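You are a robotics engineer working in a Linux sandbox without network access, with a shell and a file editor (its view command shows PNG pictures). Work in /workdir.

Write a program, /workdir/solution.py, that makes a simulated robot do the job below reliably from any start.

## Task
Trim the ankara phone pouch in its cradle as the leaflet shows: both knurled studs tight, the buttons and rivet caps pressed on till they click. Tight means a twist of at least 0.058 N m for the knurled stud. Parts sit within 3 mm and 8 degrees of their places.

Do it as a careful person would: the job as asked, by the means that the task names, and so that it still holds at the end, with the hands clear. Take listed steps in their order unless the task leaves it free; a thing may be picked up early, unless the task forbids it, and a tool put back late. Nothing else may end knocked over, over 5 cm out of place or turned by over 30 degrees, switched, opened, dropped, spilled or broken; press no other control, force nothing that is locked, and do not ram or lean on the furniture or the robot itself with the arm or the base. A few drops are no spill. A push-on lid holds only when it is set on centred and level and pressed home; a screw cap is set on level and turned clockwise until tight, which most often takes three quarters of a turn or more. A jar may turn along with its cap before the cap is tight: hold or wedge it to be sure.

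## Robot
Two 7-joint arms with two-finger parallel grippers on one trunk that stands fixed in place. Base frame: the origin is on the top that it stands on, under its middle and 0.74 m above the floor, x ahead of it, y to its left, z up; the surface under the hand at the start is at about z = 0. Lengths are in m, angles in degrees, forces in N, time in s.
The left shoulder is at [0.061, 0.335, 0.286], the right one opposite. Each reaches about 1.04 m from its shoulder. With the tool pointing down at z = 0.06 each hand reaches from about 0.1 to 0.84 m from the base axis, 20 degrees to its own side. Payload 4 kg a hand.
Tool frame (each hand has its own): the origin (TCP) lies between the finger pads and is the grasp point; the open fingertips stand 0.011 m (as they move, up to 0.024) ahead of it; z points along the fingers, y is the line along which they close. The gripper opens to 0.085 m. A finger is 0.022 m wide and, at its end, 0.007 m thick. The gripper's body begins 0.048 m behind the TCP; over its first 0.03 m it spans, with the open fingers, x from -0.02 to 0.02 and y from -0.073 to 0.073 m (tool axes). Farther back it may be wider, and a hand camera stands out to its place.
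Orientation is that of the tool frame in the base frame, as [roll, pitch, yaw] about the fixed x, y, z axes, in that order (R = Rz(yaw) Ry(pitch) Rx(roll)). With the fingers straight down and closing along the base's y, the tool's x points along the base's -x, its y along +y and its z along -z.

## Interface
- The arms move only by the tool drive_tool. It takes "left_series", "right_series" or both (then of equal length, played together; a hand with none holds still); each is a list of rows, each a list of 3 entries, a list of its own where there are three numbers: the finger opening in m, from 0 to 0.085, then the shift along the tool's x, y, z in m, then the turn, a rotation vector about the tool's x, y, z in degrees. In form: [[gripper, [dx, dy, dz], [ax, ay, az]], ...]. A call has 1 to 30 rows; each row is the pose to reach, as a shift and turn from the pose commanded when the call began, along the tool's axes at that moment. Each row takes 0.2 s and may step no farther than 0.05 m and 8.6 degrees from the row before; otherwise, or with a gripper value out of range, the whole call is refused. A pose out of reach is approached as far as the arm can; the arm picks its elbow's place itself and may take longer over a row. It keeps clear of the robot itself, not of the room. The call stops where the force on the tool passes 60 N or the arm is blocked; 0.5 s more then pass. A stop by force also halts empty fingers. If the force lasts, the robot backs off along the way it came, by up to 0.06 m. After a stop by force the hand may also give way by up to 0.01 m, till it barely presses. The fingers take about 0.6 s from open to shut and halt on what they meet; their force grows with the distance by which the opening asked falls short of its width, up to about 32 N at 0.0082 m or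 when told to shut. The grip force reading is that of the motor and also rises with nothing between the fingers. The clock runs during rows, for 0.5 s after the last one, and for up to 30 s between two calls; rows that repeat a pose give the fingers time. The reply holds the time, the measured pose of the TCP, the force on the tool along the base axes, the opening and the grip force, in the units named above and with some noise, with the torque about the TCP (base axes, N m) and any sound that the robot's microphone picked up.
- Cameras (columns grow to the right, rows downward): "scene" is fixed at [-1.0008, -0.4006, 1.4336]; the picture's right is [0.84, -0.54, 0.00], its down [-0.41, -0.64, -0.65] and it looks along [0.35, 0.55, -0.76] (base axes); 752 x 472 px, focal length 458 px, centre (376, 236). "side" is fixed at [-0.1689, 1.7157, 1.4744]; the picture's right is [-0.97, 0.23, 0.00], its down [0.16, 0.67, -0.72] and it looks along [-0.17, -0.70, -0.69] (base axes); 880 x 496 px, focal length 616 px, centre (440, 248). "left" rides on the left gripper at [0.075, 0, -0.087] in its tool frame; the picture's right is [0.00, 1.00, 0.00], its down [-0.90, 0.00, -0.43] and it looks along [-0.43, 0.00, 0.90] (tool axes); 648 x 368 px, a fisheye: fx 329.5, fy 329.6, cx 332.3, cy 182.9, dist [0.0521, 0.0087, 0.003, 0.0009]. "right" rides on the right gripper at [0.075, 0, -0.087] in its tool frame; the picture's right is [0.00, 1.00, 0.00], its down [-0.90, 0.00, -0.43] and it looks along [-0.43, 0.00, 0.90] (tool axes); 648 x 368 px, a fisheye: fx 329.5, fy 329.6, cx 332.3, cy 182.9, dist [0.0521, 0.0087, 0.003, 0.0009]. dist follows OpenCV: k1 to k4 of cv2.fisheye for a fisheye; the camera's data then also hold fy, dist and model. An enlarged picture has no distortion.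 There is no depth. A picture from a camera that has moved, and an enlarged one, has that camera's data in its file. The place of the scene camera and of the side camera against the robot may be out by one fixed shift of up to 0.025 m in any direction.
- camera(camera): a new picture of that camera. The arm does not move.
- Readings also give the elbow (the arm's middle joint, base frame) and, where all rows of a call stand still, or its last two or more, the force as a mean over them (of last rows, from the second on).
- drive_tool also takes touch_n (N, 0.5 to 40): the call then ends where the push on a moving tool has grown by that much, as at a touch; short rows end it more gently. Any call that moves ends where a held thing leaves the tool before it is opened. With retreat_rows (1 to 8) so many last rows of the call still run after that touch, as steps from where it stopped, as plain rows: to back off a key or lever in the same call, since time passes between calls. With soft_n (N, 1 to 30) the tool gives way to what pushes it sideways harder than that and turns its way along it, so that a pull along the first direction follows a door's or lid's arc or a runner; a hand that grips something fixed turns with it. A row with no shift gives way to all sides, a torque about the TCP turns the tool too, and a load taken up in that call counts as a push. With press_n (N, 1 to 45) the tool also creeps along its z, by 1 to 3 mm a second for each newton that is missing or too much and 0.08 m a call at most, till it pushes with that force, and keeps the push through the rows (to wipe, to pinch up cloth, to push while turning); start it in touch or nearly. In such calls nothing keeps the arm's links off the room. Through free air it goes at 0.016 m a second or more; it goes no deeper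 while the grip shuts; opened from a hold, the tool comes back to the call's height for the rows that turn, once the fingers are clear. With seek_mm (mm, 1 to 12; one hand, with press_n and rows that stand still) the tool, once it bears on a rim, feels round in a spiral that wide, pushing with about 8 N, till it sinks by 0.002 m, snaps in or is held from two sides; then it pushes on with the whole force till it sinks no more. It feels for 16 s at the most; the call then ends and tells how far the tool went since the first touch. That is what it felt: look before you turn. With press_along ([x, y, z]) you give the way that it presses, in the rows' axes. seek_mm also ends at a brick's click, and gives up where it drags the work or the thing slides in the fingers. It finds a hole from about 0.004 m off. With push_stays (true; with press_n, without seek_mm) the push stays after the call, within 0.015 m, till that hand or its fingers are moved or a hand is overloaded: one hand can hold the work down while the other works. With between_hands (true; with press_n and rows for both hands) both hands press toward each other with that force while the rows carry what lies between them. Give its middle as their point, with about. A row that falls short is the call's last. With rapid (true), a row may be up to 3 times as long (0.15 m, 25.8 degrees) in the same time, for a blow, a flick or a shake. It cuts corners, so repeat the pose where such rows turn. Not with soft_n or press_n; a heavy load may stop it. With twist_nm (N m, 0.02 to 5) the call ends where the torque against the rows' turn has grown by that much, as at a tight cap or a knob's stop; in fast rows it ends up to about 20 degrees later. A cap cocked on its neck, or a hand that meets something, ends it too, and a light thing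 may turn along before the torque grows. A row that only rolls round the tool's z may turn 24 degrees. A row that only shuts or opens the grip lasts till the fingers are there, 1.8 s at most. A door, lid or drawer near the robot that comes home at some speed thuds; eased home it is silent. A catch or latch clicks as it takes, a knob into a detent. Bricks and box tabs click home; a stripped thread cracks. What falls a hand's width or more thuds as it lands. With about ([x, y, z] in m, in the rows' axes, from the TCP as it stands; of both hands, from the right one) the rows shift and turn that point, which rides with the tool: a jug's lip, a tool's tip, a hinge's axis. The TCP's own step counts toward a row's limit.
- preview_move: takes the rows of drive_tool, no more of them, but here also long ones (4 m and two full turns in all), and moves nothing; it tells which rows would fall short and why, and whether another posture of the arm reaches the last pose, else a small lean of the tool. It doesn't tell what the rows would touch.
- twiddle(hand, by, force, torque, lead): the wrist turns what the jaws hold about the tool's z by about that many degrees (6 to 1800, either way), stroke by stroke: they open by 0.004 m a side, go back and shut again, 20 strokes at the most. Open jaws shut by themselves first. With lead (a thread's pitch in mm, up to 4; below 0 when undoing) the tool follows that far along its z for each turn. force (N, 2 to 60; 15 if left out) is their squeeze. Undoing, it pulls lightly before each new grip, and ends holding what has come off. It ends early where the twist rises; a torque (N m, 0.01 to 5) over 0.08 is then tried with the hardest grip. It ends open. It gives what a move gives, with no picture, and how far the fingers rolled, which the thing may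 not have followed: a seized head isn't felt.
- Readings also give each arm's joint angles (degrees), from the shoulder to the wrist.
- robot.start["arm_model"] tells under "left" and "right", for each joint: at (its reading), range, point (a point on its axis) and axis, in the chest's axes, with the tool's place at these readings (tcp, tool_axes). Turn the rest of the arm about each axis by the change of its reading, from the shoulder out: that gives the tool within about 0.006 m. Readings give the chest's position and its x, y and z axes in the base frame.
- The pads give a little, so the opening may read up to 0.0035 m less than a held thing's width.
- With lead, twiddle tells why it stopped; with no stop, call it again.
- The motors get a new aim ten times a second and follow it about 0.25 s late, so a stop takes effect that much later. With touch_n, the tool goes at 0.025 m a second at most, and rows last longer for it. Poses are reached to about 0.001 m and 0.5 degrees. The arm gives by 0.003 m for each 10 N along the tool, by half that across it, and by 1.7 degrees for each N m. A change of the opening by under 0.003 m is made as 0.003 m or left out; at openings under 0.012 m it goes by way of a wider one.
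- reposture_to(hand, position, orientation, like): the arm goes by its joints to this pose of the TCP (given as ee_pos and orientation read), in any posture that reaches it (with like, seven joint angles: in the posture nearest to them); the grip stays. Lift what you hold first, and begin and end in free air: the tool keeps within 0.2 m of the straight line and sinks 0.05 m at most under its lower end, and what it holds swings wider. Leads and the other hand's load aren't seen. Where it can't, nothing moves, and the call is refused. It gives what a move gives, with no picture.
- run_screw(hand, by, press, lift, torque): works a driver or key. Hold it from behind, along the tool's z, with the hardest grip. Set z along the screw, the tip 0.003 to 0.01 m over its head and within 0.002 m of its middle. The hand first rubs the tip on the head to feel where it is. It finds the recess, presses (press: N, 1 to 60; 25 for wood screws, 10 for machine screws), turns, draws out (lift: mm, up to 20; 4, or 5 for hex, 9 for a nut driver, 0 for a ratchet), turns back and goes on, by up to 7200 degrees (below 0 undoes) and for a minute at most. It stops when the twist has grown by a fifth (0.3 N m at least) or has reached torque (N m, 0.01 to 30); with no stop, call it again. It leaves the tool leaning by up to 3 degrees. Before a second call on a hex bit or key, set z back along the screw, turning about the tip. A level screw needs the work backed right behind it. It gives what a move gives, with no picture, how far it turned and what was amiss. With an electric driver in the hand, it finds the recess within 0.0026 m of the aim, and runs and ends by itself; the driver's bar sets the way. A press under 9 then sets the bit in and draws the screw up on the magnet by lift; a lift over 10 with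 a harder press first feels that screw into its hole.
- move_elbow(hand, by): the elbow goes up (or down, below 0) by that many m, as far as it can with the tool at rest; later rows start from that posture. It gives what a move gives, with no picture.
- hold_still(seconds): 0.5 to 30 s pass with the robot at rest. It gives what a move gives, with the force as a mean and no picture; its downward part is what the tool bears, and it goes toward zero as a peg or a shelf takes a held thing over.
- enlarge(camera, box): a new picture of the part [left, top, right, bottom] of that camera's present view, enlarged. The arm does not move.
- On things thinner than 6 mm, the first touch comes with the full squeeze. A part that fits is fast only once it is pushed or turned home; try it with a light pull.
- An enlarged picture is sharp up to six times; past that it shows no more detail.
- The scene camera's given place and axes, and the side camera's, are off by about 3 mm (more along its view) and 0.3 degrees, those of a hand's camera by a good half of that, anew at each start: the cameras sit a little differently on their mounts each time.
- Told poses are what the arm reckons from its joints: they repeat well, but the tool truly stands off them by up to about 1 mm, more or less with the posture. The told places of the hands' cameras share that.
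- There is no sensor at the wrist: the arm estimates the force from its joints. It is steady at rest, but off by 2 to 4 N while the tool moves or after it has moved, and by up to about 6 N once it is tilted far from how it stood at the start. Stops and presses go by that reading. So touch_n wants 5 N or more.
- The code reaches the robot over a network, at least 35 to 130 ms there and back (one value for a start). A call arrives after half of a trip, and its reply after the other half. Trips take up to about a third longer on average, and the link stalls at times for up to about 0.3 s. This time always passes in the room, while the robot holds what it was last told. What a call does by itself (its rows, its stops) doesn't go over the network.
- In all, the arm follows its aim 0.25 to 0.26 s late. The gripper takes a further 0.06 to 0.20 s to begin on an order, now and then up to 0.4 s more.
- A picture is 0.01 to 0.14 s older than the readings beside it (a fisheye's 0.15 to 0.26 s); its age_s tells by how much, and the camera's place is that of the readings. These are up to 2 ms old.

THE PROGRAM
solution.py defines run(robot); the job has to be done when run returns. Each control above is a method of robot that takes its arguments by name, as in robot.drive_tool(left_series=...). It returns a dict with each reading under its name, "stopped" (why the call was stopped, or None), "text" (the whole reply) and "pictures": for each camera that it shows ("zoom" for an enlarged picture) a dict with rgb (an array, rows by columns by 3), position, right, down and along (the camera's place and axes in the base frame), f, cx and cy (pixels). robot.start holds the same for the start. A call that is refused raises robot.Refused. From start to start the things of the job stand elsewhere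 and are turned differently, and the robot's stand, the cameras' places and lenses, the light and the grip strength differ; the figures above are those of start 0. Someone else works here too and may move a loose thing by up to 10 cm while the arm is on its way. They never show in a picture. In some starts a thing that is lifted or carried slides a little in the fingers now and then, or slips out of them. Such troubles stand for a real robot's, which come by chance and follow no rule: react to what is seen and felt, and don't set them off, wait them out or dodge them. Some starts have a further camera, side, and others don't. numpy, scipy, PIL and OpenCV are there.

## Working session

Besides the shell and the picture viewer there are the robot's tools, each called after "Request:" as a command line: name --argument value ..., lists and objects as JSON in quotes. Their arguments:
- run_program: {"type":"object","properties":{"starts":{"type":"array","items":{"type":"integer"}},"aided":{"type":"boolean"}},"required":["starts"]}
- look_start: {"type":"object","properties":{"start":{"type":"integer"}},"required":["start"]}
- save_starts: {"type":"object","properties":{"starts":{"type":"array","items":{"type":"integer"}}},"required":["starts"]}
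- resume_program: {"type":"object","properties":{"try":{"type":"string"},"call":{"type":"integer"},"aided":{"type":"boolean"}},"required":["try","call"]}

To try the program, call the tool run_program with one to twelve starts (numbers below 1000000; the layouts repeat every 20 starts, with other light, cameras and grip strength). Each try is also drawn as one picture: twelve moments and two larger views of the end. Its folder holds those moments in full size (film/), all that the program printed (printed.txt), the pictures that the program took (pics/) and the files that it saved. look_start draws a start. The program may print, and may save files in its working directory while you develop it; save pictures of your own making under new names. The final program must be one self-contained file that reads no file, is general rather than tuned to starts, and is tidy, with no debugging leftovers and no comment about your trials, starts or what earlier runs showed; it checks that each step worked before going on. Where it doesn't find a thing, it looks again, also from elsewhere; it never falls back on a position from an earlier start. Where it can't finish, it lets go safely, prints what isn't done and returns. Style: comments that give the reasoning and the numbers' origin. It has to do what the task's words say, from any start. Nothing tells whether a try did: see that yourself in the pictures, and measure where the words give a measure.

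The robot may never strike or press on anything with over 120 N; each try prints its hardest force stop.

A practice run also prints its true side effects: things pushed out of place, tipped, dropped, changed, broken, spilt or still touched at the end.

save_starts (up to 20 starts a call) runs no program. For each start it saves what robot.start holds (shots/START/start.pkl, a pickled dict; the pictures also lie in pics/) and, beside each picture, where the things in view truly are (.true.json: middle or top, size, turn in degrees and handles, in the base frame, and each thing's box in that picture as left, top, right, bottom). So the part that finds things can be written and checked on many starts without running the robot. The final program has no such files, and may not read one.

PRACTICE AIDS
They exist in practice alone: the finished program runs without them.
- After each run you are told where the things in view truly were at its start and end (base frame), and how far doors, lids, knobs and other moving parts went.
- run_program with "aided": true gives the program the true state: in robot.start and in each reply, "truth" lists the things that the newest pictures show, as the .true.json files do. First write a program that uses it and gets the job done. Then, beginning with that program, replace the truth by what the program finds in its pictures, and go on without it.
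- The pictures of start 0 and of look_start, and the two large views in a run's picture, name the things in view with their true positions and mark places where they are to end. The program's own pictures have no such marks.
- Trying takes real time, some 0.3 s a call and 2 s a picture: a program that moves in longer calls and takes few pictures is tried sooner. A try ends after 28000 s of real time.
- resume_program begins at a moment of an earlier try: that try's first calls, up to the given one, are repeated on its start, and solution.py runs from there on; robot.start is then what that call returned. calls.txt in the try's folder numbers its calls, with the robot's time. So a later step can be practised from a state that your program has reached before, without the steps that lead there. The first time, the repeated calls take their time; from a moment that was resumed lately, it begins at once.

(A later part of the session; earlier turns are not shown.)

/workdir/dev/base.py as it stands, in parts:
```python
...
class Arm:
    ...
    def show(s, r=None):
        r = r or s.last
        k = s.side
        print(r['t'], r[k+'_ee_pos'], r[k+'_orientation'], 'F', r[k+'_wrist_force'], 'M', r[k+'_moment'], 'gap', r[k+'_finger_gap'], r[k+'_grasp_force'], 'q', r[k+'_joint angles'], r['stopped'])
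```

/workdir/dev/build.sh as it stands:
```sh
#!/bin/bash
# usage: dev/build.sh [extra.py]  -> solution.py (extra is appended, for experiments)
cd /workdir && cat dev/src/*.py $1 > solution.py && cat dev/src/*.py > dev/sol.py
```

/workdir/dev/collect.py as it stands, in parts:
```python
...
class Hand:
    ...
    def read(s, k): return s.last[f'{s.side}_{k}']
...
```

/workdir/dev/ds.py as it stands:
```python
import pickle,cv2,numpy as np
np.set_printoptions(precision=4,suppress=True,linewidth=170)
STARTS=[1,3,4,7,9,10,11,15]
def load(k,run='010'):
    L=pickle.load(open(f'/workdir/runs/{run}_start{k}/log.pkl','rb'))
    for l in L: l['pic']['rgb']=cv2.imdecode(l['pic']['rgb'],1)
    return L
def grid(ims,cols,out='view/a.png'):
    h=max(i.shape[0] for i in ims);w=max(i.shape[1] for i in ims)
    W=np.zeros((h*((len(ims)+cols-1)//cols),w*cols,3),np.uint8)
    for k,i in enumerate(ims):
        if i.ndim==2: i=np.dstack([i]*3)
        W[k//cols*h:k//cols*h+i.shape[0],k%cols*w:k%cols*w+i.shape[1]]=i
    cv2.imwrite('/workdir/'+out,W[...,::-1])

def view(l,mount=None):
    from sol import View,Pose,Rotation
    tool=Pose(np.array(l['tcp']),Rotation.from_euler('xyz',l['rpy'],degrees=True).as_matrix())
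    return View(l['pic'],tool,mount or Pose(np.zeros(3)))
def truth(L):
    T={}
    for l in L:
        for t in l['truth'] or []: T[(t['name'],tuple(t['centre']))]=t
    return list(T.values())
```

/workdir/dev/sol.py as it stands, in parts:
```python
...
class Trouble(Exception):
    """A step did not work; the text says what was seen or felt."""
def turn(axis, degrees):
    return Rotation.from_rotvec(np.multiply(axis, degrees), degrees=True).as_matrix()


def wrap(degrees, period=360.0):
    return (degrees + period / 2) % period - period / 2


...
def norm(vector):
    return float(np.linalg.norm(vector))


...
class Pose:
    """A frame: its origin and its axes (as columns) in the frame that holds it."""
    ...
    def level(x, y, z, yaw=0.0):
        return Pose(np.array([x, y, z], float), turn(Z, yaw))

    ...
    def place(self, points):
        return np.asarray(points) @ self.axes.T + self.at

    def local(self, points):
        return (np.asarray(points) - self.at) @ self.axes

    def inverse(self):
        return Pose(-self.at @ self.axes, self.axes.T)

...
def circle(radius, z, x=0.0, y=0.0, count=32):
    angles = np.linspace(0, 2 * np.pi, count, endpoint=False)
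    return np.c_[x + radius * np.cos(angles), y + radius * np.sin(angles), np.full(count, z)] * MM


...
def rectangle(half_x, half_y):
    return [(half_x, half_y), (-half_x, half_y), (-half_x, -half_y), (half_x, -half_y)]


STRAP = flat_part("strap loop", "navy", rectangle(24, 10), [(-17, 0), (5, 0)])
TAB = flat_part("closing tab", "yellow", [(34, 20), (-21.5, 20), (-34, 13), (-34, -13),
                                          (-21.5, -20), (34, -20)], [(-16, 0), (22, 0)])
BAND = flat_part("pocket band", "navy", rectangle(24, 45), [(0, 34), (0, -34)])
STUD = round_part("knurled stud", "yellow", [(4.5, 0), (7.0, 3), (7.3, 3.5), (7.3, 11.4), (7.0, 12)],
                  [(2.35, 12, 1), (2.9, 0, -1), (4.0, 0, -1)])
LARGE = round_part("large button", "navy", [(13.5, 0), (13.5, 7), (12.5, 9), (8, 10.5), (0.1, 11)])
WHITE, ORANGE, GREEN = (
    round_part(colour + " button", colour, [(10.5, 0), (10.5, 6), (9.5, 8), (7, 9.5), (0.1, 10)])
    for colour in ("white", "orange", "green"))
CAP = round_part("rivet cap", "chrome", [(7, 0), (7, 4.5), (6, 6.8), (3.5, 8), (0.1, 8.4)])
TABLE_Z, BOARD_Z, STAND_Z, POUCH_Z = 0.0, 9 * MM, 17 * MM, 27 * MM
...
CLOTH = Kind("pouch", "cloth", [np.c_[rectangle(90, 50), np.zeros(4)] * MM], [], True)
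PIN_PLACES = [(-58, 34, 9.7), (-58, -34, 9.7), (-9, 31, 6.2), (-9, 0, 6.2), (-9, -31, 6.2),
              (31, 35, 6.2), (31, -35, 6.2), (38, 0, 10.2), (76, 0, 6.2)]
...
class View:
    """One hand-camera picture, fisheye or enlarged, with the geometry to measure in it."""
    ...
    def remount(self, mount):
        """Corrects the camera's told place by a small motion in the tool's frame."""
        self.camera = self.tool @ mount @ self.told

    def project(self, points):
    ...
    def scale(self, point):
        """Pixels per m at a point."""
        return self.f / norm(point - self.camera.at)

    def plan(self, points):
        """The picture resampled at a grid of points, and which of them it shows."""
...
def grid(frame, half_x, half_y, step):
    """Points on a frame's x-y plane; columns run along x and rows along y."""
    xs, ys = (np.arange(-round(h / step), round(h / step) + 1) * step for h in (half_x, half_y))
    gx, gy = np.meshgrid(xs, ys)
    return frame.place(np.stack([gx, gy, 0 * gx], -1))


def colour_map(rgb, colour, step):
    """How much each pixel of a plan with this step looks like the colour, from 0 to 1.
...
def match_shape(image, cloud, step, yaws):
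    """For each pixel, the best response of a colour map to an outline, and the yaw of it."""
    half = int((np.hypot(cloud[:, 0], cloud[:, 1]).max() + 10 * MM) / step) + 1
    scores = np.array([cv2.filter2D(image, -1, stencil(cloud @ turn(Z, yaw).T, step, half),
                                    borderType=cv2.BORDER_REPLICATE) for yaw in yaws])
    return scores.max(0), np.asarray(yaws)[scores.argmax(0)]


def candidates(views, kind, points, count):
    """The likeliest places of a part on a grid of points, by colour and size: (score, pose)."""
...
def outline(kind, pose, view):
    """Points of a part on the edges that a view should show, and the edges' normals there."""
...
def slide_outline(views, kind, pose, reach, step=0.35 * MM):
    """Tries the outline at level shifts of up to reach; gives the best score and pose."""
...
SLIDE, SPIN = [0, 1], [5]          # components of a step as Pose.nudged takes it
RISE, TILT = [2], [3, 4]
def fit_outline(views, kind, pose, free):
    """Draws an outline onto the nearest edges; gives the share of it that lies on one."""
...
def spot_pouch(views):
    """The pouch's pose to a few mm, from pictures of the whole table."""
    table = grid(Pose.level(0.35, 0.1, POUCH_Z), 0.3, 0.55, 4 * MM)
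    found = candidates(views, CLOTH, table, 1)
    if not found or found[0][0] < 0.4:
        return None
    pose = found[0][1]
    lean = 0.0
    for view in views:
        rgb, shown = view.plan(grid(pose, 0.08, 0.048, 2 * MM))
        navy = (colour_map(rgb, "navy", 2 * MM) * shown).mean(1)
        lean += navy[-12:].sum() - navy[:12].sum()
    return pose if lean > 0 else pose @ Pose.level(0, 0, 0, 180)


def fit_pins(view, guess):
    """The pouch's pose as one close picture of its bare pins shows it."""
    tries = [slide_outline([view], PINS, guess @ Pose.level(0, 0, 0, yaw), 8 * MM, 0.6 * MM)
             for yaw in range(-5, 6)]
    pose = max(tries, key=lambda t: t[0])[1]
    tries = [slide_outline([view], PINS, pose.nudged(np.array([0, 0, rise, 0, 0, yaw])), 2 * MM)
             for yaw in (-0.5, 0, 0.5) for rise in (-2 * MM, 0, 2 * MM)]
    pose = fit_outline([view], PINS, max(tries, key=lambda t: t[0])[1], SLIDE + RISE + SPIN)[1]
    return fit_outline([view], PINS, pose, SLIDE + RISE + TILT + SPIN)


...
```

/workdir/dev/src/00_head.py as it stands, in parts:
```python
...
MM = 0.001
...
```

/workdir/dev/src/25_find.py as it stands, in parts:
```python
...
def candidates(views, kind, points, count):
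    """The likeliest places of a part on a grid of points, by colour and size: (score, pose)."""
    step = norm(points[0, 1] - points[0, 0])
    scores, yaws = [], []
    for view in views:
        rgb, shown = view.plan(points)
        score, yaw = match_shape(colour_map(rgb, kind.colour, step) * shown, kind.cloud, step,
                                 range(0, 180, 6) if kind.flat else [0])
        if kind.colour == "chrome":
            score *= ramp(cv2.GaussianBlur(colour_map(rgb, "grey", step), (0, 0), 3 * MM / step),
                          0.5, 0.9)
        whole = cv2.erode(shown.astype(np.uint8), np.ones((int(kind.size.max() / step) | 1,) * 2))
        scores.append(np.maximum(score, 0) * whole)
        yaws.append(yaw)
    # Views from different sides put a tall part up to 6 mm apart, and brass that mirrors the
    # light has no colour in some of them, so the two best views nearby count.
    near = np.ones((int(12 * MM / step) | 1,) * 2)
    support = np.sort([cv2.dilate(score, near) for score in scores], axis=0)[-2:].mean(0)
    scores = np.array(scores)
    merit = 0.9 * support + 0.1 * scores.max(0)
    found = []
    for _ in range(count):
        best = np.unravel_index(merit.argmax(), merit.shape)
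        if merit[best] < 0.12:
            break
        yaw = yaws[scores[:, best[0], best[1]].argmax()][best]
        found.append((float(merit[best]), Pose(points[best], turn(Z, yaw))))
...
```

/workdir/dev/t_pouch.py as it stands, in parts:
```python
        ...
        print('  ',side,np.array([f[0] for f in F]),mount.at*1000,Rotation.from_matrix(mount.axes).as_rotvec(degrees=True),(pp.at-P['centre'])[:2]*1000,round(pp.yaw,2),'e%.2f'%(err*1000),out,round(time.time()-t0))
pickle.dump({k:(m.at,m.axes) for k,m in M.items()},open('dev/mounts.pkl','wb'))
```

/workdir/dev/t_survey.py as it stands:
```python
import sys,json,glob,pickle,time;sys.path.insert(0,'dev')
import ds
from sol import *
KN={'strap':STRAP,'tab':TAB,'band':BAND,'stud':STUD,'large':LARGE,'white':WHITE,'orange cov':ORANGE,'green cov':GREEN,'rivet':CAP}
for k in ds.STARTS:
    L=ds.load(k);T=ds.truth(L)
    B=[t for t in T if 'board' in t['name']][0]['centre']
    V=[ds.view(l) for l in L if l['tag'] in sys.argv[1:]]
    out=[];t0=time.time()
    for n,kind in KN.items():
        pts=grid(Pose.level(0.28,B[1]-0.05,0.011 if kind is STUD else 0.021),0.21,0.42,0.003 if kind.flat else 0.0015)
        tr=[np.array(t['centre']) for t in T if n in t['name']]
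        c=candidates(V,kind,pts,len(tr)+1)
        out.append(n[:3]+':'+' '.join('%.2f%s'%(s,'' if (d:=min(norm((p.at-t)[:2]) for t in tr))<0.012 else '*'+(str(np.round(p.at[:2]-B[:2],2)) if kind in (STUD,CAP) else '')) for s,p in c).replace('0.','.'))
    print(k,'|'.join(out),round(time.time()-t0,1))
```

```bash
cd /workdir && python3 - <<'E'
s=open('/workdir/dev/src/25_find.py').read()
s=s.replace('''        whole = cv2.erode(shown.astype(np.uint8), np.ones((int(kind.size.max() / step) | 1,) * 2))
        scores.append(np.maximum(score, 0) * whole)
''','''        scores.append(np.maximum(score, 0) * cv2.erode(shown.astype(np.uint8), near))
''').replace('''    near = np.ones((int(12 * MM / step) | 1,) * 2)
''','').replace('''    scores, yaws = [], []
''','''    near = np.ones((int(12 * MM / step) | 1,) * 2)
    scores, yaws = [], []
''')
open('/workdir/dev/src/25_find.py','w').write(s)
E
dev/build.sh; python3 dev/t_pouch.py | tr -s ' '
```

```text
1 spot [-4. -2.] -90.0 -90.0
 right [0.55 0.83 0.73 0.71] [ 0.84 -0.23 0.43] [-0.05 -0.03 -0.04] [ 0.29 -0.13] -90.01 e0.08 1558:[-0.01 0.08 -0.1 ] 1540:[-0. -0.07 -0.1 ] 1882:[0.02 0.03 0.18] 2
 left [0.59 0.6 0.54] [-1.65 1.04 1.36] [-0.09 -0.1 0.09] [-0.81 -1.42] -90.17 e0.16 832:[ 0.14 -0.03 -0.08] 1140:[ 0.01 0.2 -0.37] 1072:[-0.01 -0. -0.06] 4
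3 spot [-4. -6.] -90.0 -90.0
 right [0.49 0.8 0.73 0.72] [ 1.03 -0.59 1.96] [-0.03 -0.05 0.13] [ 0.5 -1.12] -89.98 e0.12 1331:[0.04 0.09 0.27] 1360:[ 0.03 0. -0.15] 1727:[-0.21 0.1 0.13] 2
 left [0.68 0.68 0.71] [-0.57 0.39 -1.61] [ 0.01 -0.04 0.08] [ 0. -1.74] -89.95 e0.11 1317:[0.03 0.04 0.01] 1552:[-0.14 0.13 0.04] 1386:[-0.09 -0.07 -0.21] 3
4 spot [6. 0.] -90.0 -90.0
 right [0.49 0.78 0.65 0.62] [ 1.27 -0.57 0.1 ] [ 0.09 -0.03 0.14] [-0.12 1.33] -89.8 e0.09 1383:[ 0.08 -0.02 -0.04] 1270:[-0.09 0.08 0.13] 1627:[-0.15 -0.11 -0.12] 2
 left [0.59 0.6 0.56] [-0.59 -0.9 0.7 ] [0.08 0.04 0.04] [ 0.74 -1.4 ] -90.0 e0.11 1161:[-0.01 0. -0.11] 1331:[-0.14 0.08 0.55] 1269:[ 0.14 0.01 -0.02] 4
7 spot [ 0. -6.] -90.0 -90.0
 right [0.46 0.76 0.66 0.65] [ 2.9 0.51 -1.7 ] [ 0.11 0.06 -0.04] [0.08 0.23] -89.93 e0.07 1305:[ 0. -0.14 -0.2 ] 1322:[ 0.13 0.07 -0.19] 1808:[ 0.05 -0.04 -0.12] 2
 left [0.64 0.24 0.69] [-0.09 0.3 0.8 ] [ 0.09 -0.24 -0.55] [ 2.57 -1.08] -90.32 e1.09 1209:[-1.51 0.58 1.78] 1139:[-1.01 1.89 1.56] 1171:[0.86 0.78 0.95] 3
9 spot [ 0. -2.] -90.0 -90.0
 right [0.45 0.76 0.67 0.64] [ 1.25 -0.44 -1.23] [ 0.02 0.05 -0.11] [-0.4 -0.25] -89.98 e0.11 1454:[-0.05 0.03 0.07] 1334:[ 0.1 -0.03 0.04] 1756:[-0.11 0.09 -0.19] 2
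 left [0.64 0.65 0.65] [-1.68 -0.7 1.04] [ 0.04 -0.07 0.01] [0.06 1.2 ] -89.91 e0.05 1399:[-0.06 0.07 0.18] 1548:[-0.05 0.04 0.05] 1380:[ 0.09 -0.05 0.15] 3
10 spot [-4. -6.] -90.0 -90.0
 right [0.49 0.78 0.65 0.65] [ 0.87 0.79 -0.77] [-0.13 0.14 -0.19] [-0.63 -0.15] -90.04 e0.12 1382:[-0.1 0.24 0.05] 1375:[ 0.02 -0.11 0.07] 1745:[-0.13 0.03 0.23] 2
 left [0.55 0.58 0.57] [ 1.67 1.87 -1.32] [-0.06 0.02 0.12] [-0.61 1.14] -90.18 e0.14 1107:[0.04 0.11 0.06] 1299:[-0.15 0.11 -0.07] 1179:[ 0.13 -0.03 -0.06] 3
11 spot [ 6. -2.] -84.0 -90.0
 right [0.55 0.81 0.69 0.67] [-0.5 0.22 3.22] [-0.06 -0.04 -0.02] [ 0.8 -0.37] -90.05 e0.13 1256:[-0.09 0.17 0.1 ] 1245:[ 0.04 0.02 -0.15] 1468:[-0.09 -0.09 0.29] 2
 left [0.17 0.57 0.24] [-0.7 -0.98 -1.36] [0.14 0.31 0.97] [-0.56 2.56] -89.17 e1.55 938:[-3.01 -4.39 -1.42] 1123:[-1.75 -1.45 -1.76] 950:[ 0.58 -2.27 -1.8 ] 3
15 spot [-4. -4.] -90.0 -90.0
 right [0.51 0.81 0.7 0.69] [ 1.08 1.19 -1.22] [ 0.01 -0. -0.07] [-0.44 -0.16] -90.18 e0.07 1493:[-0.08 -0.06 -0.12] 1578:[ 0.09 -0. -0.18] 1887:[0.07 0.06 0.01] 2
 left [0.62 0.69 0.68] [ 0.22 -0.49 -2.14] [0.06 0. 0.08] [1.44 0.86] -90.3 e0.18 1364:[-0.07 0.17 0.15] 1490:[-0.2 -0.08 0.01] 1380:[ 0.2 -0.02 0.01] 4
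```

```bash
cd /workdir
python3 - <<'E'
s=open('/workdir/dev/src/30_pouch.py').read()
a=s.index('    pose = found[0][1]');b=s.index('def fit_pins')
s=s[:a]+'''    points = grid(found[0][1], 0.12, 0.08, 1.5 * MM)
    plans = [view.plan(points) for view in views]
    cloth, navy = (sum(colour_map(rgb, colour, 1.5 * MM) * shown for rgb, shown in plans)
                   / np.maximum(sum(shown for _, shown in plans), 1) for colour in ("cloth", "navy"))
    score, yaw = match_shape(cloth.astype(np.float32), CLOTH.cloud, 1.5 * MM, range(-9, 10))
    best = np.unravel_index(score.argmax(), score.shape)
    rows = len(navy) // 2
    end = 0 if navy[rows:].sum() > navy[:rows].sum() else 180
    return Pose.level(*points[best], found[0][1].yaw + yaw[best] + end)


'''+s[b:]
open('/workdir/dev/src/30_pouch.py','w').write(s)
E
dev/build.sh; python3 dev/t_pouch.py | tr -s ' ' | cut -c1-110 | grep -v right
cat > /tmp/b.py <<'E'
import sys;sys.path.insert(0,'dev')
import ds
from sol import *
L=ds.load(3);ims=[]
for i in (10,11,7,8):
    v=ds.view(L[i])
for z,i in ((0.024,26),(0.024,30)):
    v=ds.view(L[i]);rgb,sh=v.plan(grid(Pose.level(0.3025,0.149,z,-90),0.11,0.07,0.00025))
    for a in range(0,881,40): rgb[:,a:a+1]//=2
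    for a in range(0,561,40): rgb[a:a+1]//=2
    ims.append(rgb[::-1])
ds.grid(ims,2)
E
python3 /tmp/b.py
```

```text
1 spot [-1. -0.5] -90.0 -90.0
 left [0.59 0.6 0.54] [-1.66 1.05 1.36] [-0.09 -0.1 0.09] [-0.8 -1.42] -90.18 e0.16 803:[ 0.16 -0.05 -0.11] 10
3 spot [ 0.5 -1.5] -90.0 -90.0
 left [0.68 0.68 0.7 ] [-0.57 0.39 -1.62] [ 0.01 -0.03 0.07] [ 0. -1.74] -89.95 e0.11 1272:[-0.01 0.05 0.1 ] 1
4 spot [1.5 1.5] -90.0 -90.0
 left [0.6 0.6 0.55] [-0.59 -0.91 0.71] [0.08 0.04 0.04] [ 0.74 -1.4 ] -90.0 e0.11 1135:[-0.01 0.01 -0.15] 130
7 spot [ 1.5 -3. ] -90.0 -90.0
 left [0.64 0.67 0.69] [-1.72 0.57 1.83] [ 0.03 -0.01 0.01] [ 1.86 -0.48] -89.96 e0.10 1253:[-0.15 0.09 0.32] 
9 spot [ 0. -2.] -90.0 -90.0
 left [0.64 0.65 0.65] [-1.68 -0.7 1.04] [ 0.04 -0.07 0.01] [0.06 1.2 ] -89.91 e0.05 1399:[-0.06 0.07 0.18] 15
10 spot [ 0.5 -3. ] -90.0 -90.0
 left [0.55 0.57 0.58] [ 1.66 1.86 -1.33] [-0.07 0.02 0.12] [-0.6 1.14] -90.19 e0.14 1091:[0.03 0.11 0.07] 126
11 spot [-0.12 -1.14] -90.0 -90.0
 left [0.58 0.58 0.53] [-1.54 -0.52 -2.89] [-0. -0.05 0.04] [-1.26 -0.59] -90.04 e0.10 1076:[0.04 0.02 0.09] 1
15 spot [-1. -2.5] -90.0 -90.0
 left [0.62 0.7 0.69] [ 0.22 -0.49 -2.15] [0.06 0. 0.08] [1.44 0.86] -90.3 e0.18 1427:[-0.08 0.16 0.18] 1495:[
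```

View /workdir/view/a.png

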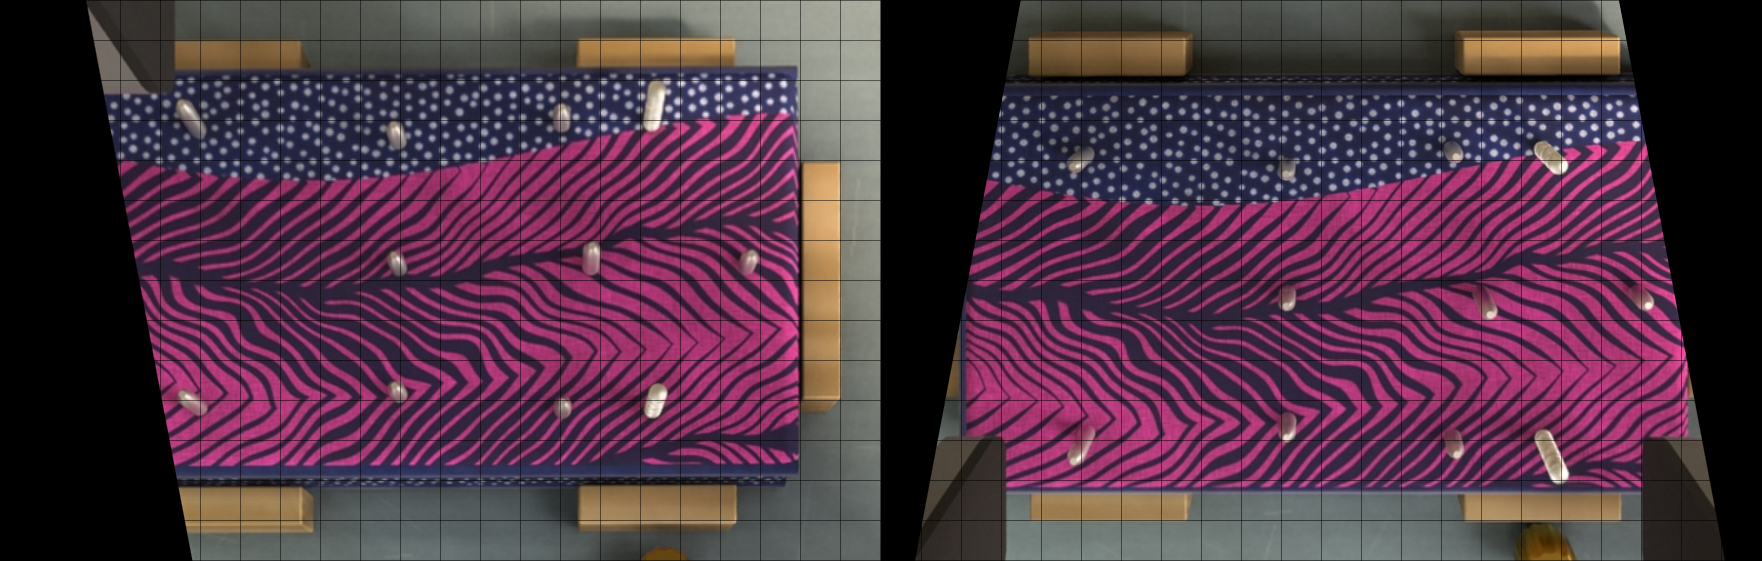

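```bash
cd /workdir && cat > dev/src/40_hand.py <<'E'


# ------------------------------------------------------------------------------- hands

def attitude(yaw, lean):
    """Tool axes with the fingers down, leaning about the line along which they close.

    At yaw 0 the camera is on the robot's side; a lean above 0 tips the wrist away from it.
    """
    return turn(Z, yaw) @ turn(Y, lean) @ np.diag([-1.0, 1.0, -1.0])


def fingertip(gap):
    """How far the fingertips stand ahead of the TCP: they swing on links 57.5 mm long."""
    return math.sqrt(0.0575 ** 2 - (gap / 2 - 0.0055) ** 2) - 0.033


@dataclass
class Stance:
    """A pose of the tool.  Its yaw is not wrapped, so it also tells how the wrist is wound."""
    at: np.ndarray
    yaw: float
    lean: float = 0.0

    @property
    def pose(self):
        return Pose(self.at, attitude(self.yaw, self.lean))

    def shifted(self, by):
        return Stance(self.at + by, self.yaw, self.lean)

    def raised(self, z):
        return Stance(np.array([*self.at[:2], z]), self.yaw, self.lean)

    def toward(self, goal, step, degrees):
        """Stances on the straight way to a goal, no farther apart than the two limits."""
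        angle = math.hypot(goal.yaw - self.yaw, goal.lean - self.lean)
        count = max(1, math.ceil(norm(goal.at - self.at) / step), math.ceil(angle / degrees))
        return [Stance(self.at + (goal.at - self.at) * t, self.yaw + (goal.yaw - self.yaw) * t,
                       self.lean + (goal.lean - self.lean) * t)
                for t in np.arange(1, count + 1) / count]


class Hand:
    """One arm with its gripper and camera."""

    OPEN = 0.085

    def __init__(self, robot, side):
        self.robot, self.side, self.reply = robot, side, robot.start
        self.mount = Pose(np.zeros(3))
        self.fisheye = View(robot.start["pictures"][side], self.tool, self.mount)
        joint = robot.start["arm_model"][side]["point"][1]
        self.shoulder = np.add(robot.start["chest position"], joint)
        self.gap, self.clicks = self.OPEN, 0
        self.stance = Stance(np.zeros(3), 0.0)
        self.resync()

    def read(self, name):
        return self.reply[f"{self.side}_{name}"]

    @property
    def tool(self):
        axes = Rotation.from_euler("xyz", self.read("orientation"), degrees=True).as_matrix()
        return Pose(np.array(self.read("ee_pos"), float), axes)

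    def resync(self):
        """Takes the measured pose for the commanded one, from which rows are counted."""
        self.aim = self.tool
        across, along = self.aim.axes[:, 1], self.aim.axes[:, 2]
        yaw = math.degrees(math.atan2(-across[0], across[1]))
        lean = math.degrees(math.atan2(-along @ turn(Z, yaw) @ X, -along[2]))
        self.stance = Stance(self.aim.at, self.stance.yaw + wrap(yaw - self.stance.yaw), lean)

    def note(self, reply):
        self.reply = reply
        self.clicks += any(sound in str(reply.get("heard")) for sound in ("snap", "click"))
        return reply["stopped"]

    def rows(self, stances):
        steps = [self.aim.inverse() @ stance.pose for stance in stances]
        return [[self.gap, step.at.tolist(),
                 Rotation.from_matrix(step.axes).as_rotvec(degrees=True).tolist()] for step in steps]

    def play(self, stances, **options):
        """Drives through the stances; gives the reason if the robot stopped on the way."""
        for first in range(0, len(stances), 30):
            batch = stances[first:first + 30]
            turning = any((s.yaw, s.lean) != (self.stance.yaw, self.stance.lean) for s in batch)
            stopped = self.note(self.robot.drive_tool(**{self.side + "_series": self.rows(batch)},
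                                                      **options))
            if not stopped:
                self.stance, self.aim = batch[-1], batch[-1].pose
            elif turning:
                self.stance = min(batch, key=lambda s: norm(s.pose.place(0.1 * X)
                                                            - self.tool.place(0.1 * X)))
                self.resync()
                return stopped
            else:
                self.stance = Stance(self.tool.at, self.stance.yaw, self.stance.lean)
                self.aim = self.stance.pose
                return stopped
        return None

    def move(self, *goals, step=0.04, rest=0):
        """Goes through free air; rest rows at the end let the arm settle for a picture."""
        path = [self.stance]
        for goal in goals:
            path += path[-1].toward(goal, step, 7.5)
        stopped = self.play(path[1:] + [path[-1]] * rest)
        if stopped:
            raise Trouble(f"the {self.side} arm stopped: {stopped}")
        error = self.tool.inverse() @ self.aim
        if norm(error.at) > 6 * MM or Rotation.from_matrix(error.axes).magnitude() > 0.05:
            self.resync()
            raise Trouble(f"the {self.side} arm fell short of its aim")

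    def settle(self, goal, offset=np.zeros(3), tolerance=0.3 * MM):
        """Brings a point that rides on the tool to a goal by the readings.

        The joints come to rest up to 1 mm off their aim, which the readings show.
        """
        for _ in range(4):
            error = goal - self.tool.place(offset)
            if norm(error[:2]) < tolerance and abs(error[2]) < 2 * tolerance:
                return
            self.move(self.stance.shifted(error), step=0.01, rest=1)

    def sink(self, by, step=1.2 * MM, force=6):
        """Goes down until it touches; tells whether it did.  Short rows keep the touch light."""
        goal = self.stance.shifted(-by * Z)
        return self.play(self.stance.toward(goal, step, 7.5), touch_n=force) is not None

    def lift(self, by, step=0.01, rest=0):
        self.move(self.stance.shifted(by * Z), step=step, rest=rest)

    def set_gap(self, gap):
        self.gap = float(np.clip(gap, 0.0, self.OPEN))
        self.play([self.stance] * 2)

    def comfortable(self, stance):
        """Whether the wrist, 0.31 m behind the TCP, is well inside the 0.243 to 0.73 m from the
        shoulder that the elbow's range allows."""
        return 0.265 < norm(stance.pose.place(-0.3095 * Z) - self.shoulder) < 0.715

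    def reaches(self, goals):
        """Asks the robot whether it can go through these stances from where it is."""
        path = [self.stance]
        for goal in goals:
            path += path[-1].toward(goal, 1.0, 100.0)
        try:
            reply = self.robot.preview_move(**{self.side + "_series": self.rows(path[1:])})
        except self.robot.Refused:
            return False
        return "every row is in reach" in reply["text"]

    def picture(self):
        reply = self.robot.camera(camera=self.side)
        return View(reply["pictures"][self.side], self.tool, self.mount)

    def enlarge(self, box):
        reply = self.robot.enlarge(camera=self.side, box=[int(edge) for edge in box])
        return View(reply["pictures"]["zoom"], self.tool, self.mount)

    def look(self, point, radius):
        """An enlarged picture of what lies within a radius of a point."""
        self.fisheye.tool = self.tool
        self.fisheye.remount(self.mount)
        size = np.array(self.fisheye.rgb.shape[1::-1])
        # A box of 108 px is enlarged six times; a smaller one would show no more.
        half = np.clip(radius * self.fisheye.scale(point), 54, 170)
        middle = np.clip(self.fisheye.project(point), 20, size - 20)
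        extent = np.minimum(half, np.minimum(middle, size - middle))
        return self.enlarge([*(middle - extent), *(middle + extent)])
E
cat > dev/src/50_plan.py <<'E'


# ---------------------------------------------------------------------------- planning

@dataclass
class Block:
    """An obstacle: a box that stands on the table under a pose."""
    pose: Pose
    half: tuple
    top: float

    def distance(self, points):
        beyond = np.c_[abs(self.pose.local(points)[:, :2]) - self.half, points[:, 2] - self.top]
        return np.linalg.norm(np.maximum(beyond, 0), axis=1) + np.minimum(beyond.max(1), 0)


def block_of(kind, pose):
    points = Pose.level(*pose.at, pose.yaw).local(pose.place(kind.cloud))
    return Block(Pose.level(*pose.at, pose.yaw), tuple(abs(points[:, :2]).max(0)),
                 pose.at[2] + points[:, 2].max())


def fixture_blocks(pouch):
    """The board, the pouch, the six blocks of its cradle and its pins."""
    boxes = [(0, 40, 320, 130, 9), (0, 0, 90, 50, 27)]
    boxes += [(x, y, 20, 4.5, 23) for x in (54, -54) for y in (55, -55)]
    boxes += [(x, 0, 4.5, 30, 23) for x in (95, -95)]
    boxes += [(x, y, 2, 2, 27 + h) for x, y, h in PIN_PLACES + [(53, 35, 13), (53, -35, 13)]]
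    return [Block(pouch @ Pose.level(x * MM, y * MM, 0), (hx * MM, hy * MM), top * MM)
            for x, y, hx, hy, top in boxes]


def gripper_points(gap):
    """Points on the outside of the fingers, and on the body, wrist and camera, in tool axes."""
    tip, inner = fingertip(gap), gap / 2
    fingers = [(x, side * (inner + out * MM), tip - back * MM)
               for back, outs, half in ((0, (0, 3.5, 7), 11), (4, (0, 7), 11), (4, (10,), 6),
                                        (10, (0, 7), 11), (10, (13,), 6), (22, (0, 8, 16), 11))
               for out in outs for x in np.linspace(-half, half, 5) * MM for side in (-1, 1)]
    body = [(x, y, z) for x in (-0.02, 0.02) for y, z in ((-0.073, -0.048), (0.073, -0.048),
                                                          (-inner - 0.025, tip - 0.04),
                                                          (inner + 0.025, tip - 0.04))]
    wrist = [*circle(48, -85, count=12), *circle(50, -200, count=12)]
    camera = [(x, y, z) for x, z in ((0.07, -0.072), (0.105, -0.09)) for y in (-0.03, 0.03)]
    return np.array(fingers), np.array(body + wrist + camera)


class Leaflet:
    """The leaflet's easel behind the board: 0.42 m wide, leaning back by 27 degrees."""

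    def __init__(self, views, pouch):
        # Its foot is the line, beyond the board, where pale card begins behind brown wood.
        step = 4 * MM
        points = grid(Pose.level(pouch.at[0] + 0.25, pouch.at[1], TABLE_Z), 0.075, 0.45, step)
        plans = [view.plan(points) for view in views]
        pale = (sum(np.log(rgb[..., 2] + 6.0) * shown for rgb, shown in plans)
                / np.maximum(sum(shown for _, shown in plans), 1))
        unseen = sum(shown for _, shown in plans) == 0
        pale[unseen] = np.median(pale[~unseen])
        card = np.c_[rectangle(14, 208), np.zeros(4)] * MM
        score, yaw = match_shape(pale.astype(np.float32), card, step, range(-10, 11, 2))
        best = np.unravel_index(score.argmax(), score.shape)
        self.foot = Pose(points[best], turn(Z, yaw[best])) @ Pose.level(-0.016, 0, 0)

    def distance(self, points):
        x, y, z = self.foot.local(points).T
        slope = math.radians(27)
        return np.max([z * math.sin(slope) - x * math.cos(slope), abs(y) - 0.215, z - 0.27], axis=0)


def clearance(stance, gap, blocks, leaflet):
    """The least room that the gripper has at the sides of things, in m (below 0: it hits)."""
    fingers, body = (stance.pose.place(points) for points in gripper_points(gap))
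    room = min(leaflet.distance(fingers).min(), leaflet.distance(body).min() - 8 * MM,
               body[:, 2].min() - POUCH_Z)
    lowest = fingers[:, 2].min()
    for block in blocks:
        if block.top > lowest and block.distance(stance.at[None] * [1, 1, 0])[0] < 0.09:
            room = min(room, block.distance(fingers).min())
    return room
E
cat > /tmp/b.py <<'E'
import sys;sys.path.insert(0,'dev')
import ds
from sol import *
for k in ds.STARTS:
    L=ds.load(k);T=ds.truth(L);V=[ds.view(l) for l in L if l['tag']=='survey']
    P=[t for t in T if 'phone' in t['name']][0];F=[t for t in T if 'pouch leaflet' in t['name']][0]
    lf=Leaflet(V,Pose.level(*P['centre'],-90))
    q=lf.foot.local(F['centre'])
    print(k,lf.foot.at,round(lf.foot.yaw),F['yaw']+90,q,F['size'])
E
dev/build.sh; python3 /tmp/b.py
```

```text
1 [0.52   0.0089 0.    ] 4 4.0 [0.0978 0.1096 0.133 ] [0.42, 0.193, 0.265]
3 [0.508  0.1511 0.    ] -4 -4.0 [ 0.0944 -0.0025  0.133 ] [0.42, 0.193, 0.265]
4 [0.446 0.252 0.   ] 0 0.0 [ 0.097 -0.001  0.133] [0.42, 0.193, 0.265]
7 [0.516  0.2626 0.    ] -2 -2.0 [ 0.0921 -0.0013  0.133 ] [0.42, 0.193, 0.265]
9 [0.508  0.3026 0.    ] -2 -2.0 [ 0.0972 -0.0032  0.133 ] [0.42, 0.193, 0.265]
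10 [ 0.592  -0.2809  0.    ] -4 2.0 [-0.0255  0.4793  0.133 ] [0.42, 0.193, 0.265]
11 [0.466 0.15  0.   ] 0 0.0 [0.099 0.    0.133] [0.42, 0.193, 0.265]
15 [0.516  0.2229 0.    ] 4 4.0 [0.0945 0.0045 0.133 ] [0.42, 0.193, 0.265]
```

```bash
cd /workdir && cat > /tmp/c.py <<'E'
import sys;sys.path.insert(0,'dev')
import ds
from sol import *
ims=[]
for k in (1,10,3,9):
    L=ds.load(k);T=ds.truth(L);V=[ds.view(l) for l in L if l['tag']=='survey']
    P=[t for t in T if 'phone' in t['name']][0]['centre']
    points = grid(Pose.level(P[0] + 0.25, P[1], TABLE_Z), 0.1, 0.45, 0.002)
    plans = [view.plan(points) for view in V]
    n=np.maximum(sum(s for _,s in plans),1)[...,None]
    m=sum(r*s[...,None].astype(float) for r,s in plans)/n
    lg=np.log(m+6)
    ims+=[m.astype(np.uint8).transpose(1,0,2)[::-1,::-1],np.clip((lg[...,0]-lg[...,1])*600+30,0,255).astype(np.uint8).T[::-1,::-1]]
ds.grid(ims,2)
E
python3 /tmp/c.py
```

```text
(no output)
```

View /workdir/view/a.png

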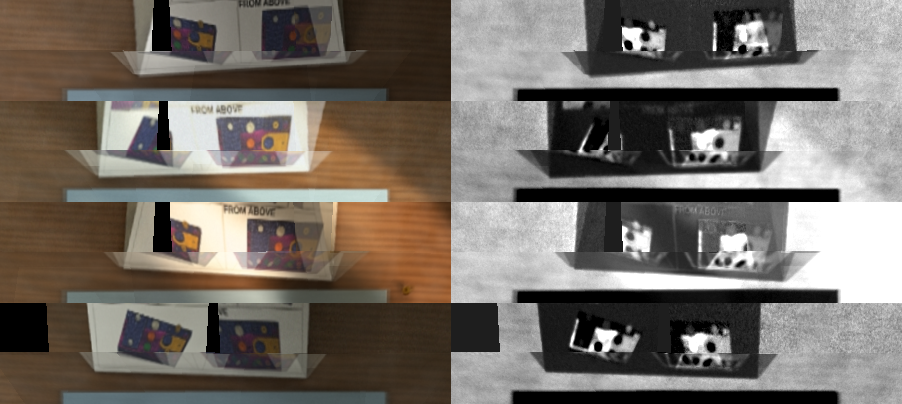

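```bash
cd /workdir && python3 - <<'E'
s=open('/workdir/dev/src/50_plan.py').read()
a=s.index('        # Its foot is the line');b=s.index('    def distance(self, points):\n        x, y, z')
s=s[:a]+'''        # Its foot is the line beyond the board where white card begins behind red-brown wood.
        step = 3 * MM
        points = grid(Pose.level(pouch.at[0] + 0.24, pouch.at[1], TABLE_Z), 0.065, 0.45, step)
        plans = [view.plan(points) for view in views]
        total = sum((rgb + 6.0) * shown[..., None] for rgb, shown in plans) + [1.3, 1.0, 1.0]
        wood = np.clip(np.log(total[..., 0] / total[..., 1]), 0, 0.4).astype(np.float32)
        best = -np.inf
        for yaw in range(-12, 13):
            x, y, _ = np.moveaxis(grid(Pose.level(0, 0, 0, -yaw), 0.06, 0.24, step), -1, 0)
            card = (abs(x - 0.006) < 0.006) & (abs(y) < 0.21)
            beside = (abs(x) < 0.012) & (abs(y) < 0.235) & ~card
            score = cv2.filter2D(wood, -1, beside / beside.sum() - card / card.sum(),
                                 borderType=cv2.BORDER_REPLICATE)
            if score.max() > best:
                best = score.max()
                self.foot = Pose(points[np.unravel_index(score.argmax(), score.shape)], turn(Z, yaw))

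'''+s[b:]
open('/workdir/dev/src/50_plan.py','w').write(s)
E
dev/build.sh; python3 /tmp/b.py
cat > dev/t_close.py <<'E'
import sys,json,glob,pickle,time;sys.path.insert(0,'dev')
import ds
from sol import *
np.set_printoptions(precision=2)
KN={'strap':STRAP,'tab':TAB,'band':BAND,'stud':STUD,'large':LARGE,'white':WHITE,'orange cov':ORANGE,'green cov':GREEN,'rivet':CAP}
M=pickle.load(open('dev/mounts.pkl','rb'));R={};ims={}
for k in ds.STARTS:
    L=ds.load(k)
    for l in L:
        kind=[K for n,K in KN.items() if n in l['tag']]
        if not kind: continue
        kind=kind[0];v=ds.view(l,Pose(*M[k,l['side']]))
        t=min([t for t in l['truth'] if t['name']==l['tag']],key=lambda t:norm(np.subtract(t['centre'],l['tcp'])))
        g=Pose.level(*t['centre'][:2],t['foot_top_z'][0],-90)
        if kind is STRAP: g=g@Pose.level(-0.0085,0,0)
        c=candidates([v],kind,grid(Pose(g.at+kind.middle),0.05,0.05,0.001),1)
        s,p=slide_outline([v],kind,g,0.005);q,p=fit_outline([v],kind,p,SLIDE+(SPIN if kind.flat else []))
        q4,p4=fit_outline([v],kind,p,SLIDE+RISE+(SPIN if kind.flat else []))
        R.setdefault(kind.name,[]).append([c[0][0] if c else 0,norm((c[0][1].at-g.at)[:2])*1000 if c else 99,s,q,*(p.at-g.at)[:2]*1000,q4,(p4.at-g.at)[2]*1000])
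        if kind.name not in ims or k==3:
            im=cv2.resize(v.rgb,None,fx=2,fy=2,interpolation=cv2.INTER_CUBIC);px=v.project(p.place(outline(kind,p,v)[0]))*2+0.5
            for a in px: cv2.circle(im,tuple(np.round(a).astype(int)),1,(255,0,0),-1)
            lo=np.maximum(px.min(0)-30,0).astype(int);hi=(px.max(0)+30).astype(int);im=im[lo[1]:hi[1],lo[0]:hi[0]][::-1,::-1]
            ims[kind.name]=cv2.resize(im,None,fx=440/max(im.shape),fy=440/max(im.shape),interpolation=cv2.INTER_AREA)
for n,a in R.items():
    a=np.array(a);print(f'{n:14s} col>={a[:,0].min():.2f} off<={a[:,1].max():.1f} slide>={a[:,2].min():.2f} q {a[:,3].min():.2f}-{a[:,3].max():.2f} dxy',a[:,4:6].mean(0),a[:,4:6].std(0),'dz %.1f +-%.1f'%(a[:,7].mean(),a[:,7].std()))
ds.grid(list(ims.values()),5)
E
python3 dev/t_close.py
```

```text
1 [0.512 0.117 0.   ] 4 4.0 [0.0983 0.0011 0.133 ] [0.42, 0.193, 0.265]
3 [0.506 0.141 0.   ] -3 -4.0 [0.0958 0.006  0.133 ] [0.42, 0.193, 0.265]
4 [0.447 0.251 0.   ] 0 0.0 [0.096 0.    0.133] [0.42, 0.193, 0.265]
7 [0.515 0.262 0.   ] -2 -2.0 [ 0.0931 -0.0008  0.133 ] [0.42, 0.193, 0.265]
9 [0.509 0.304 0.   ] -2 -2.0 [ 0.0962 -0.0046  0.133 ] [0.42, 0.193, 0.265]
10 [0.506 0.183 0.   ] 2 2.0 [0.0945 0.0127 0.133 ] [0.42, 0.193, 0.265]
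11 [0.468 0.144 0.   ] 1 0.0 [0.0971 0.0043 0.133 ] [0.42, 0.193, 0.265]
15 [0.515 0.224 0.   ] 4 4.0 [0.0955 0.0033 0.133 ] [0.42, 0.193, 0.265]
closing tab    col>=0.91 off<=3.2 slide>=0.75 q 0.59-0.84 dxy [0.09 0.03] [0.4  0.64] dz -1.3 +-0.2
strap loop     col>=0.85 off<=2.2 slide>=0.68 q 0.90-0.97 dxy [0.07 0.58] [0.42 0.65] dz 0.5 +-0.3
knurled stud   col>=0.91 off<=2.2 slide>=0.55 q 0.57-0.76 dxy [ 0.1  -0.25] [0.55 0.39] dz -2.4 +-1.7
large button   col>=0.87 off<=1.4 slide>=0.60 q 0.70-0.83 dxy [0.63 0.13] [0.32 0.66] dz 1.6 +-0.2
pocket band    col>=0.84 off<=2.2 slide>=0.55 q 0.45-0.67 dxy [ 0.18 -0.38] [1.14 1.13] dz -0.9 +-0.2
rivet cap      col>=0.49 off<=2.2 slide>=0.57 q 0.62-0.80 dxy [-0.21 -0.09] [1.02 1.14] dz -3.3 +-1.2
green button   col>=0.97 off<=2.2 slide>=0.75 q 0.96-1.00 dxy [-0.33 -0.23] [1.08 1.05] dz 0.2 +-0.2
orange button  col>=0.93 off<=2.0 slide>=0.74 q 0.91-0.98 dxy [-0.27 -0.23] [1.13 1.05] dz 0.1 +-0.2
white button   col>=0.75 off<=5.0 slide>=0.61 q 0.80-0.85 dxy [-0.37 -0.09] [1.11 1.11] dz 1.0 +-0.2
```

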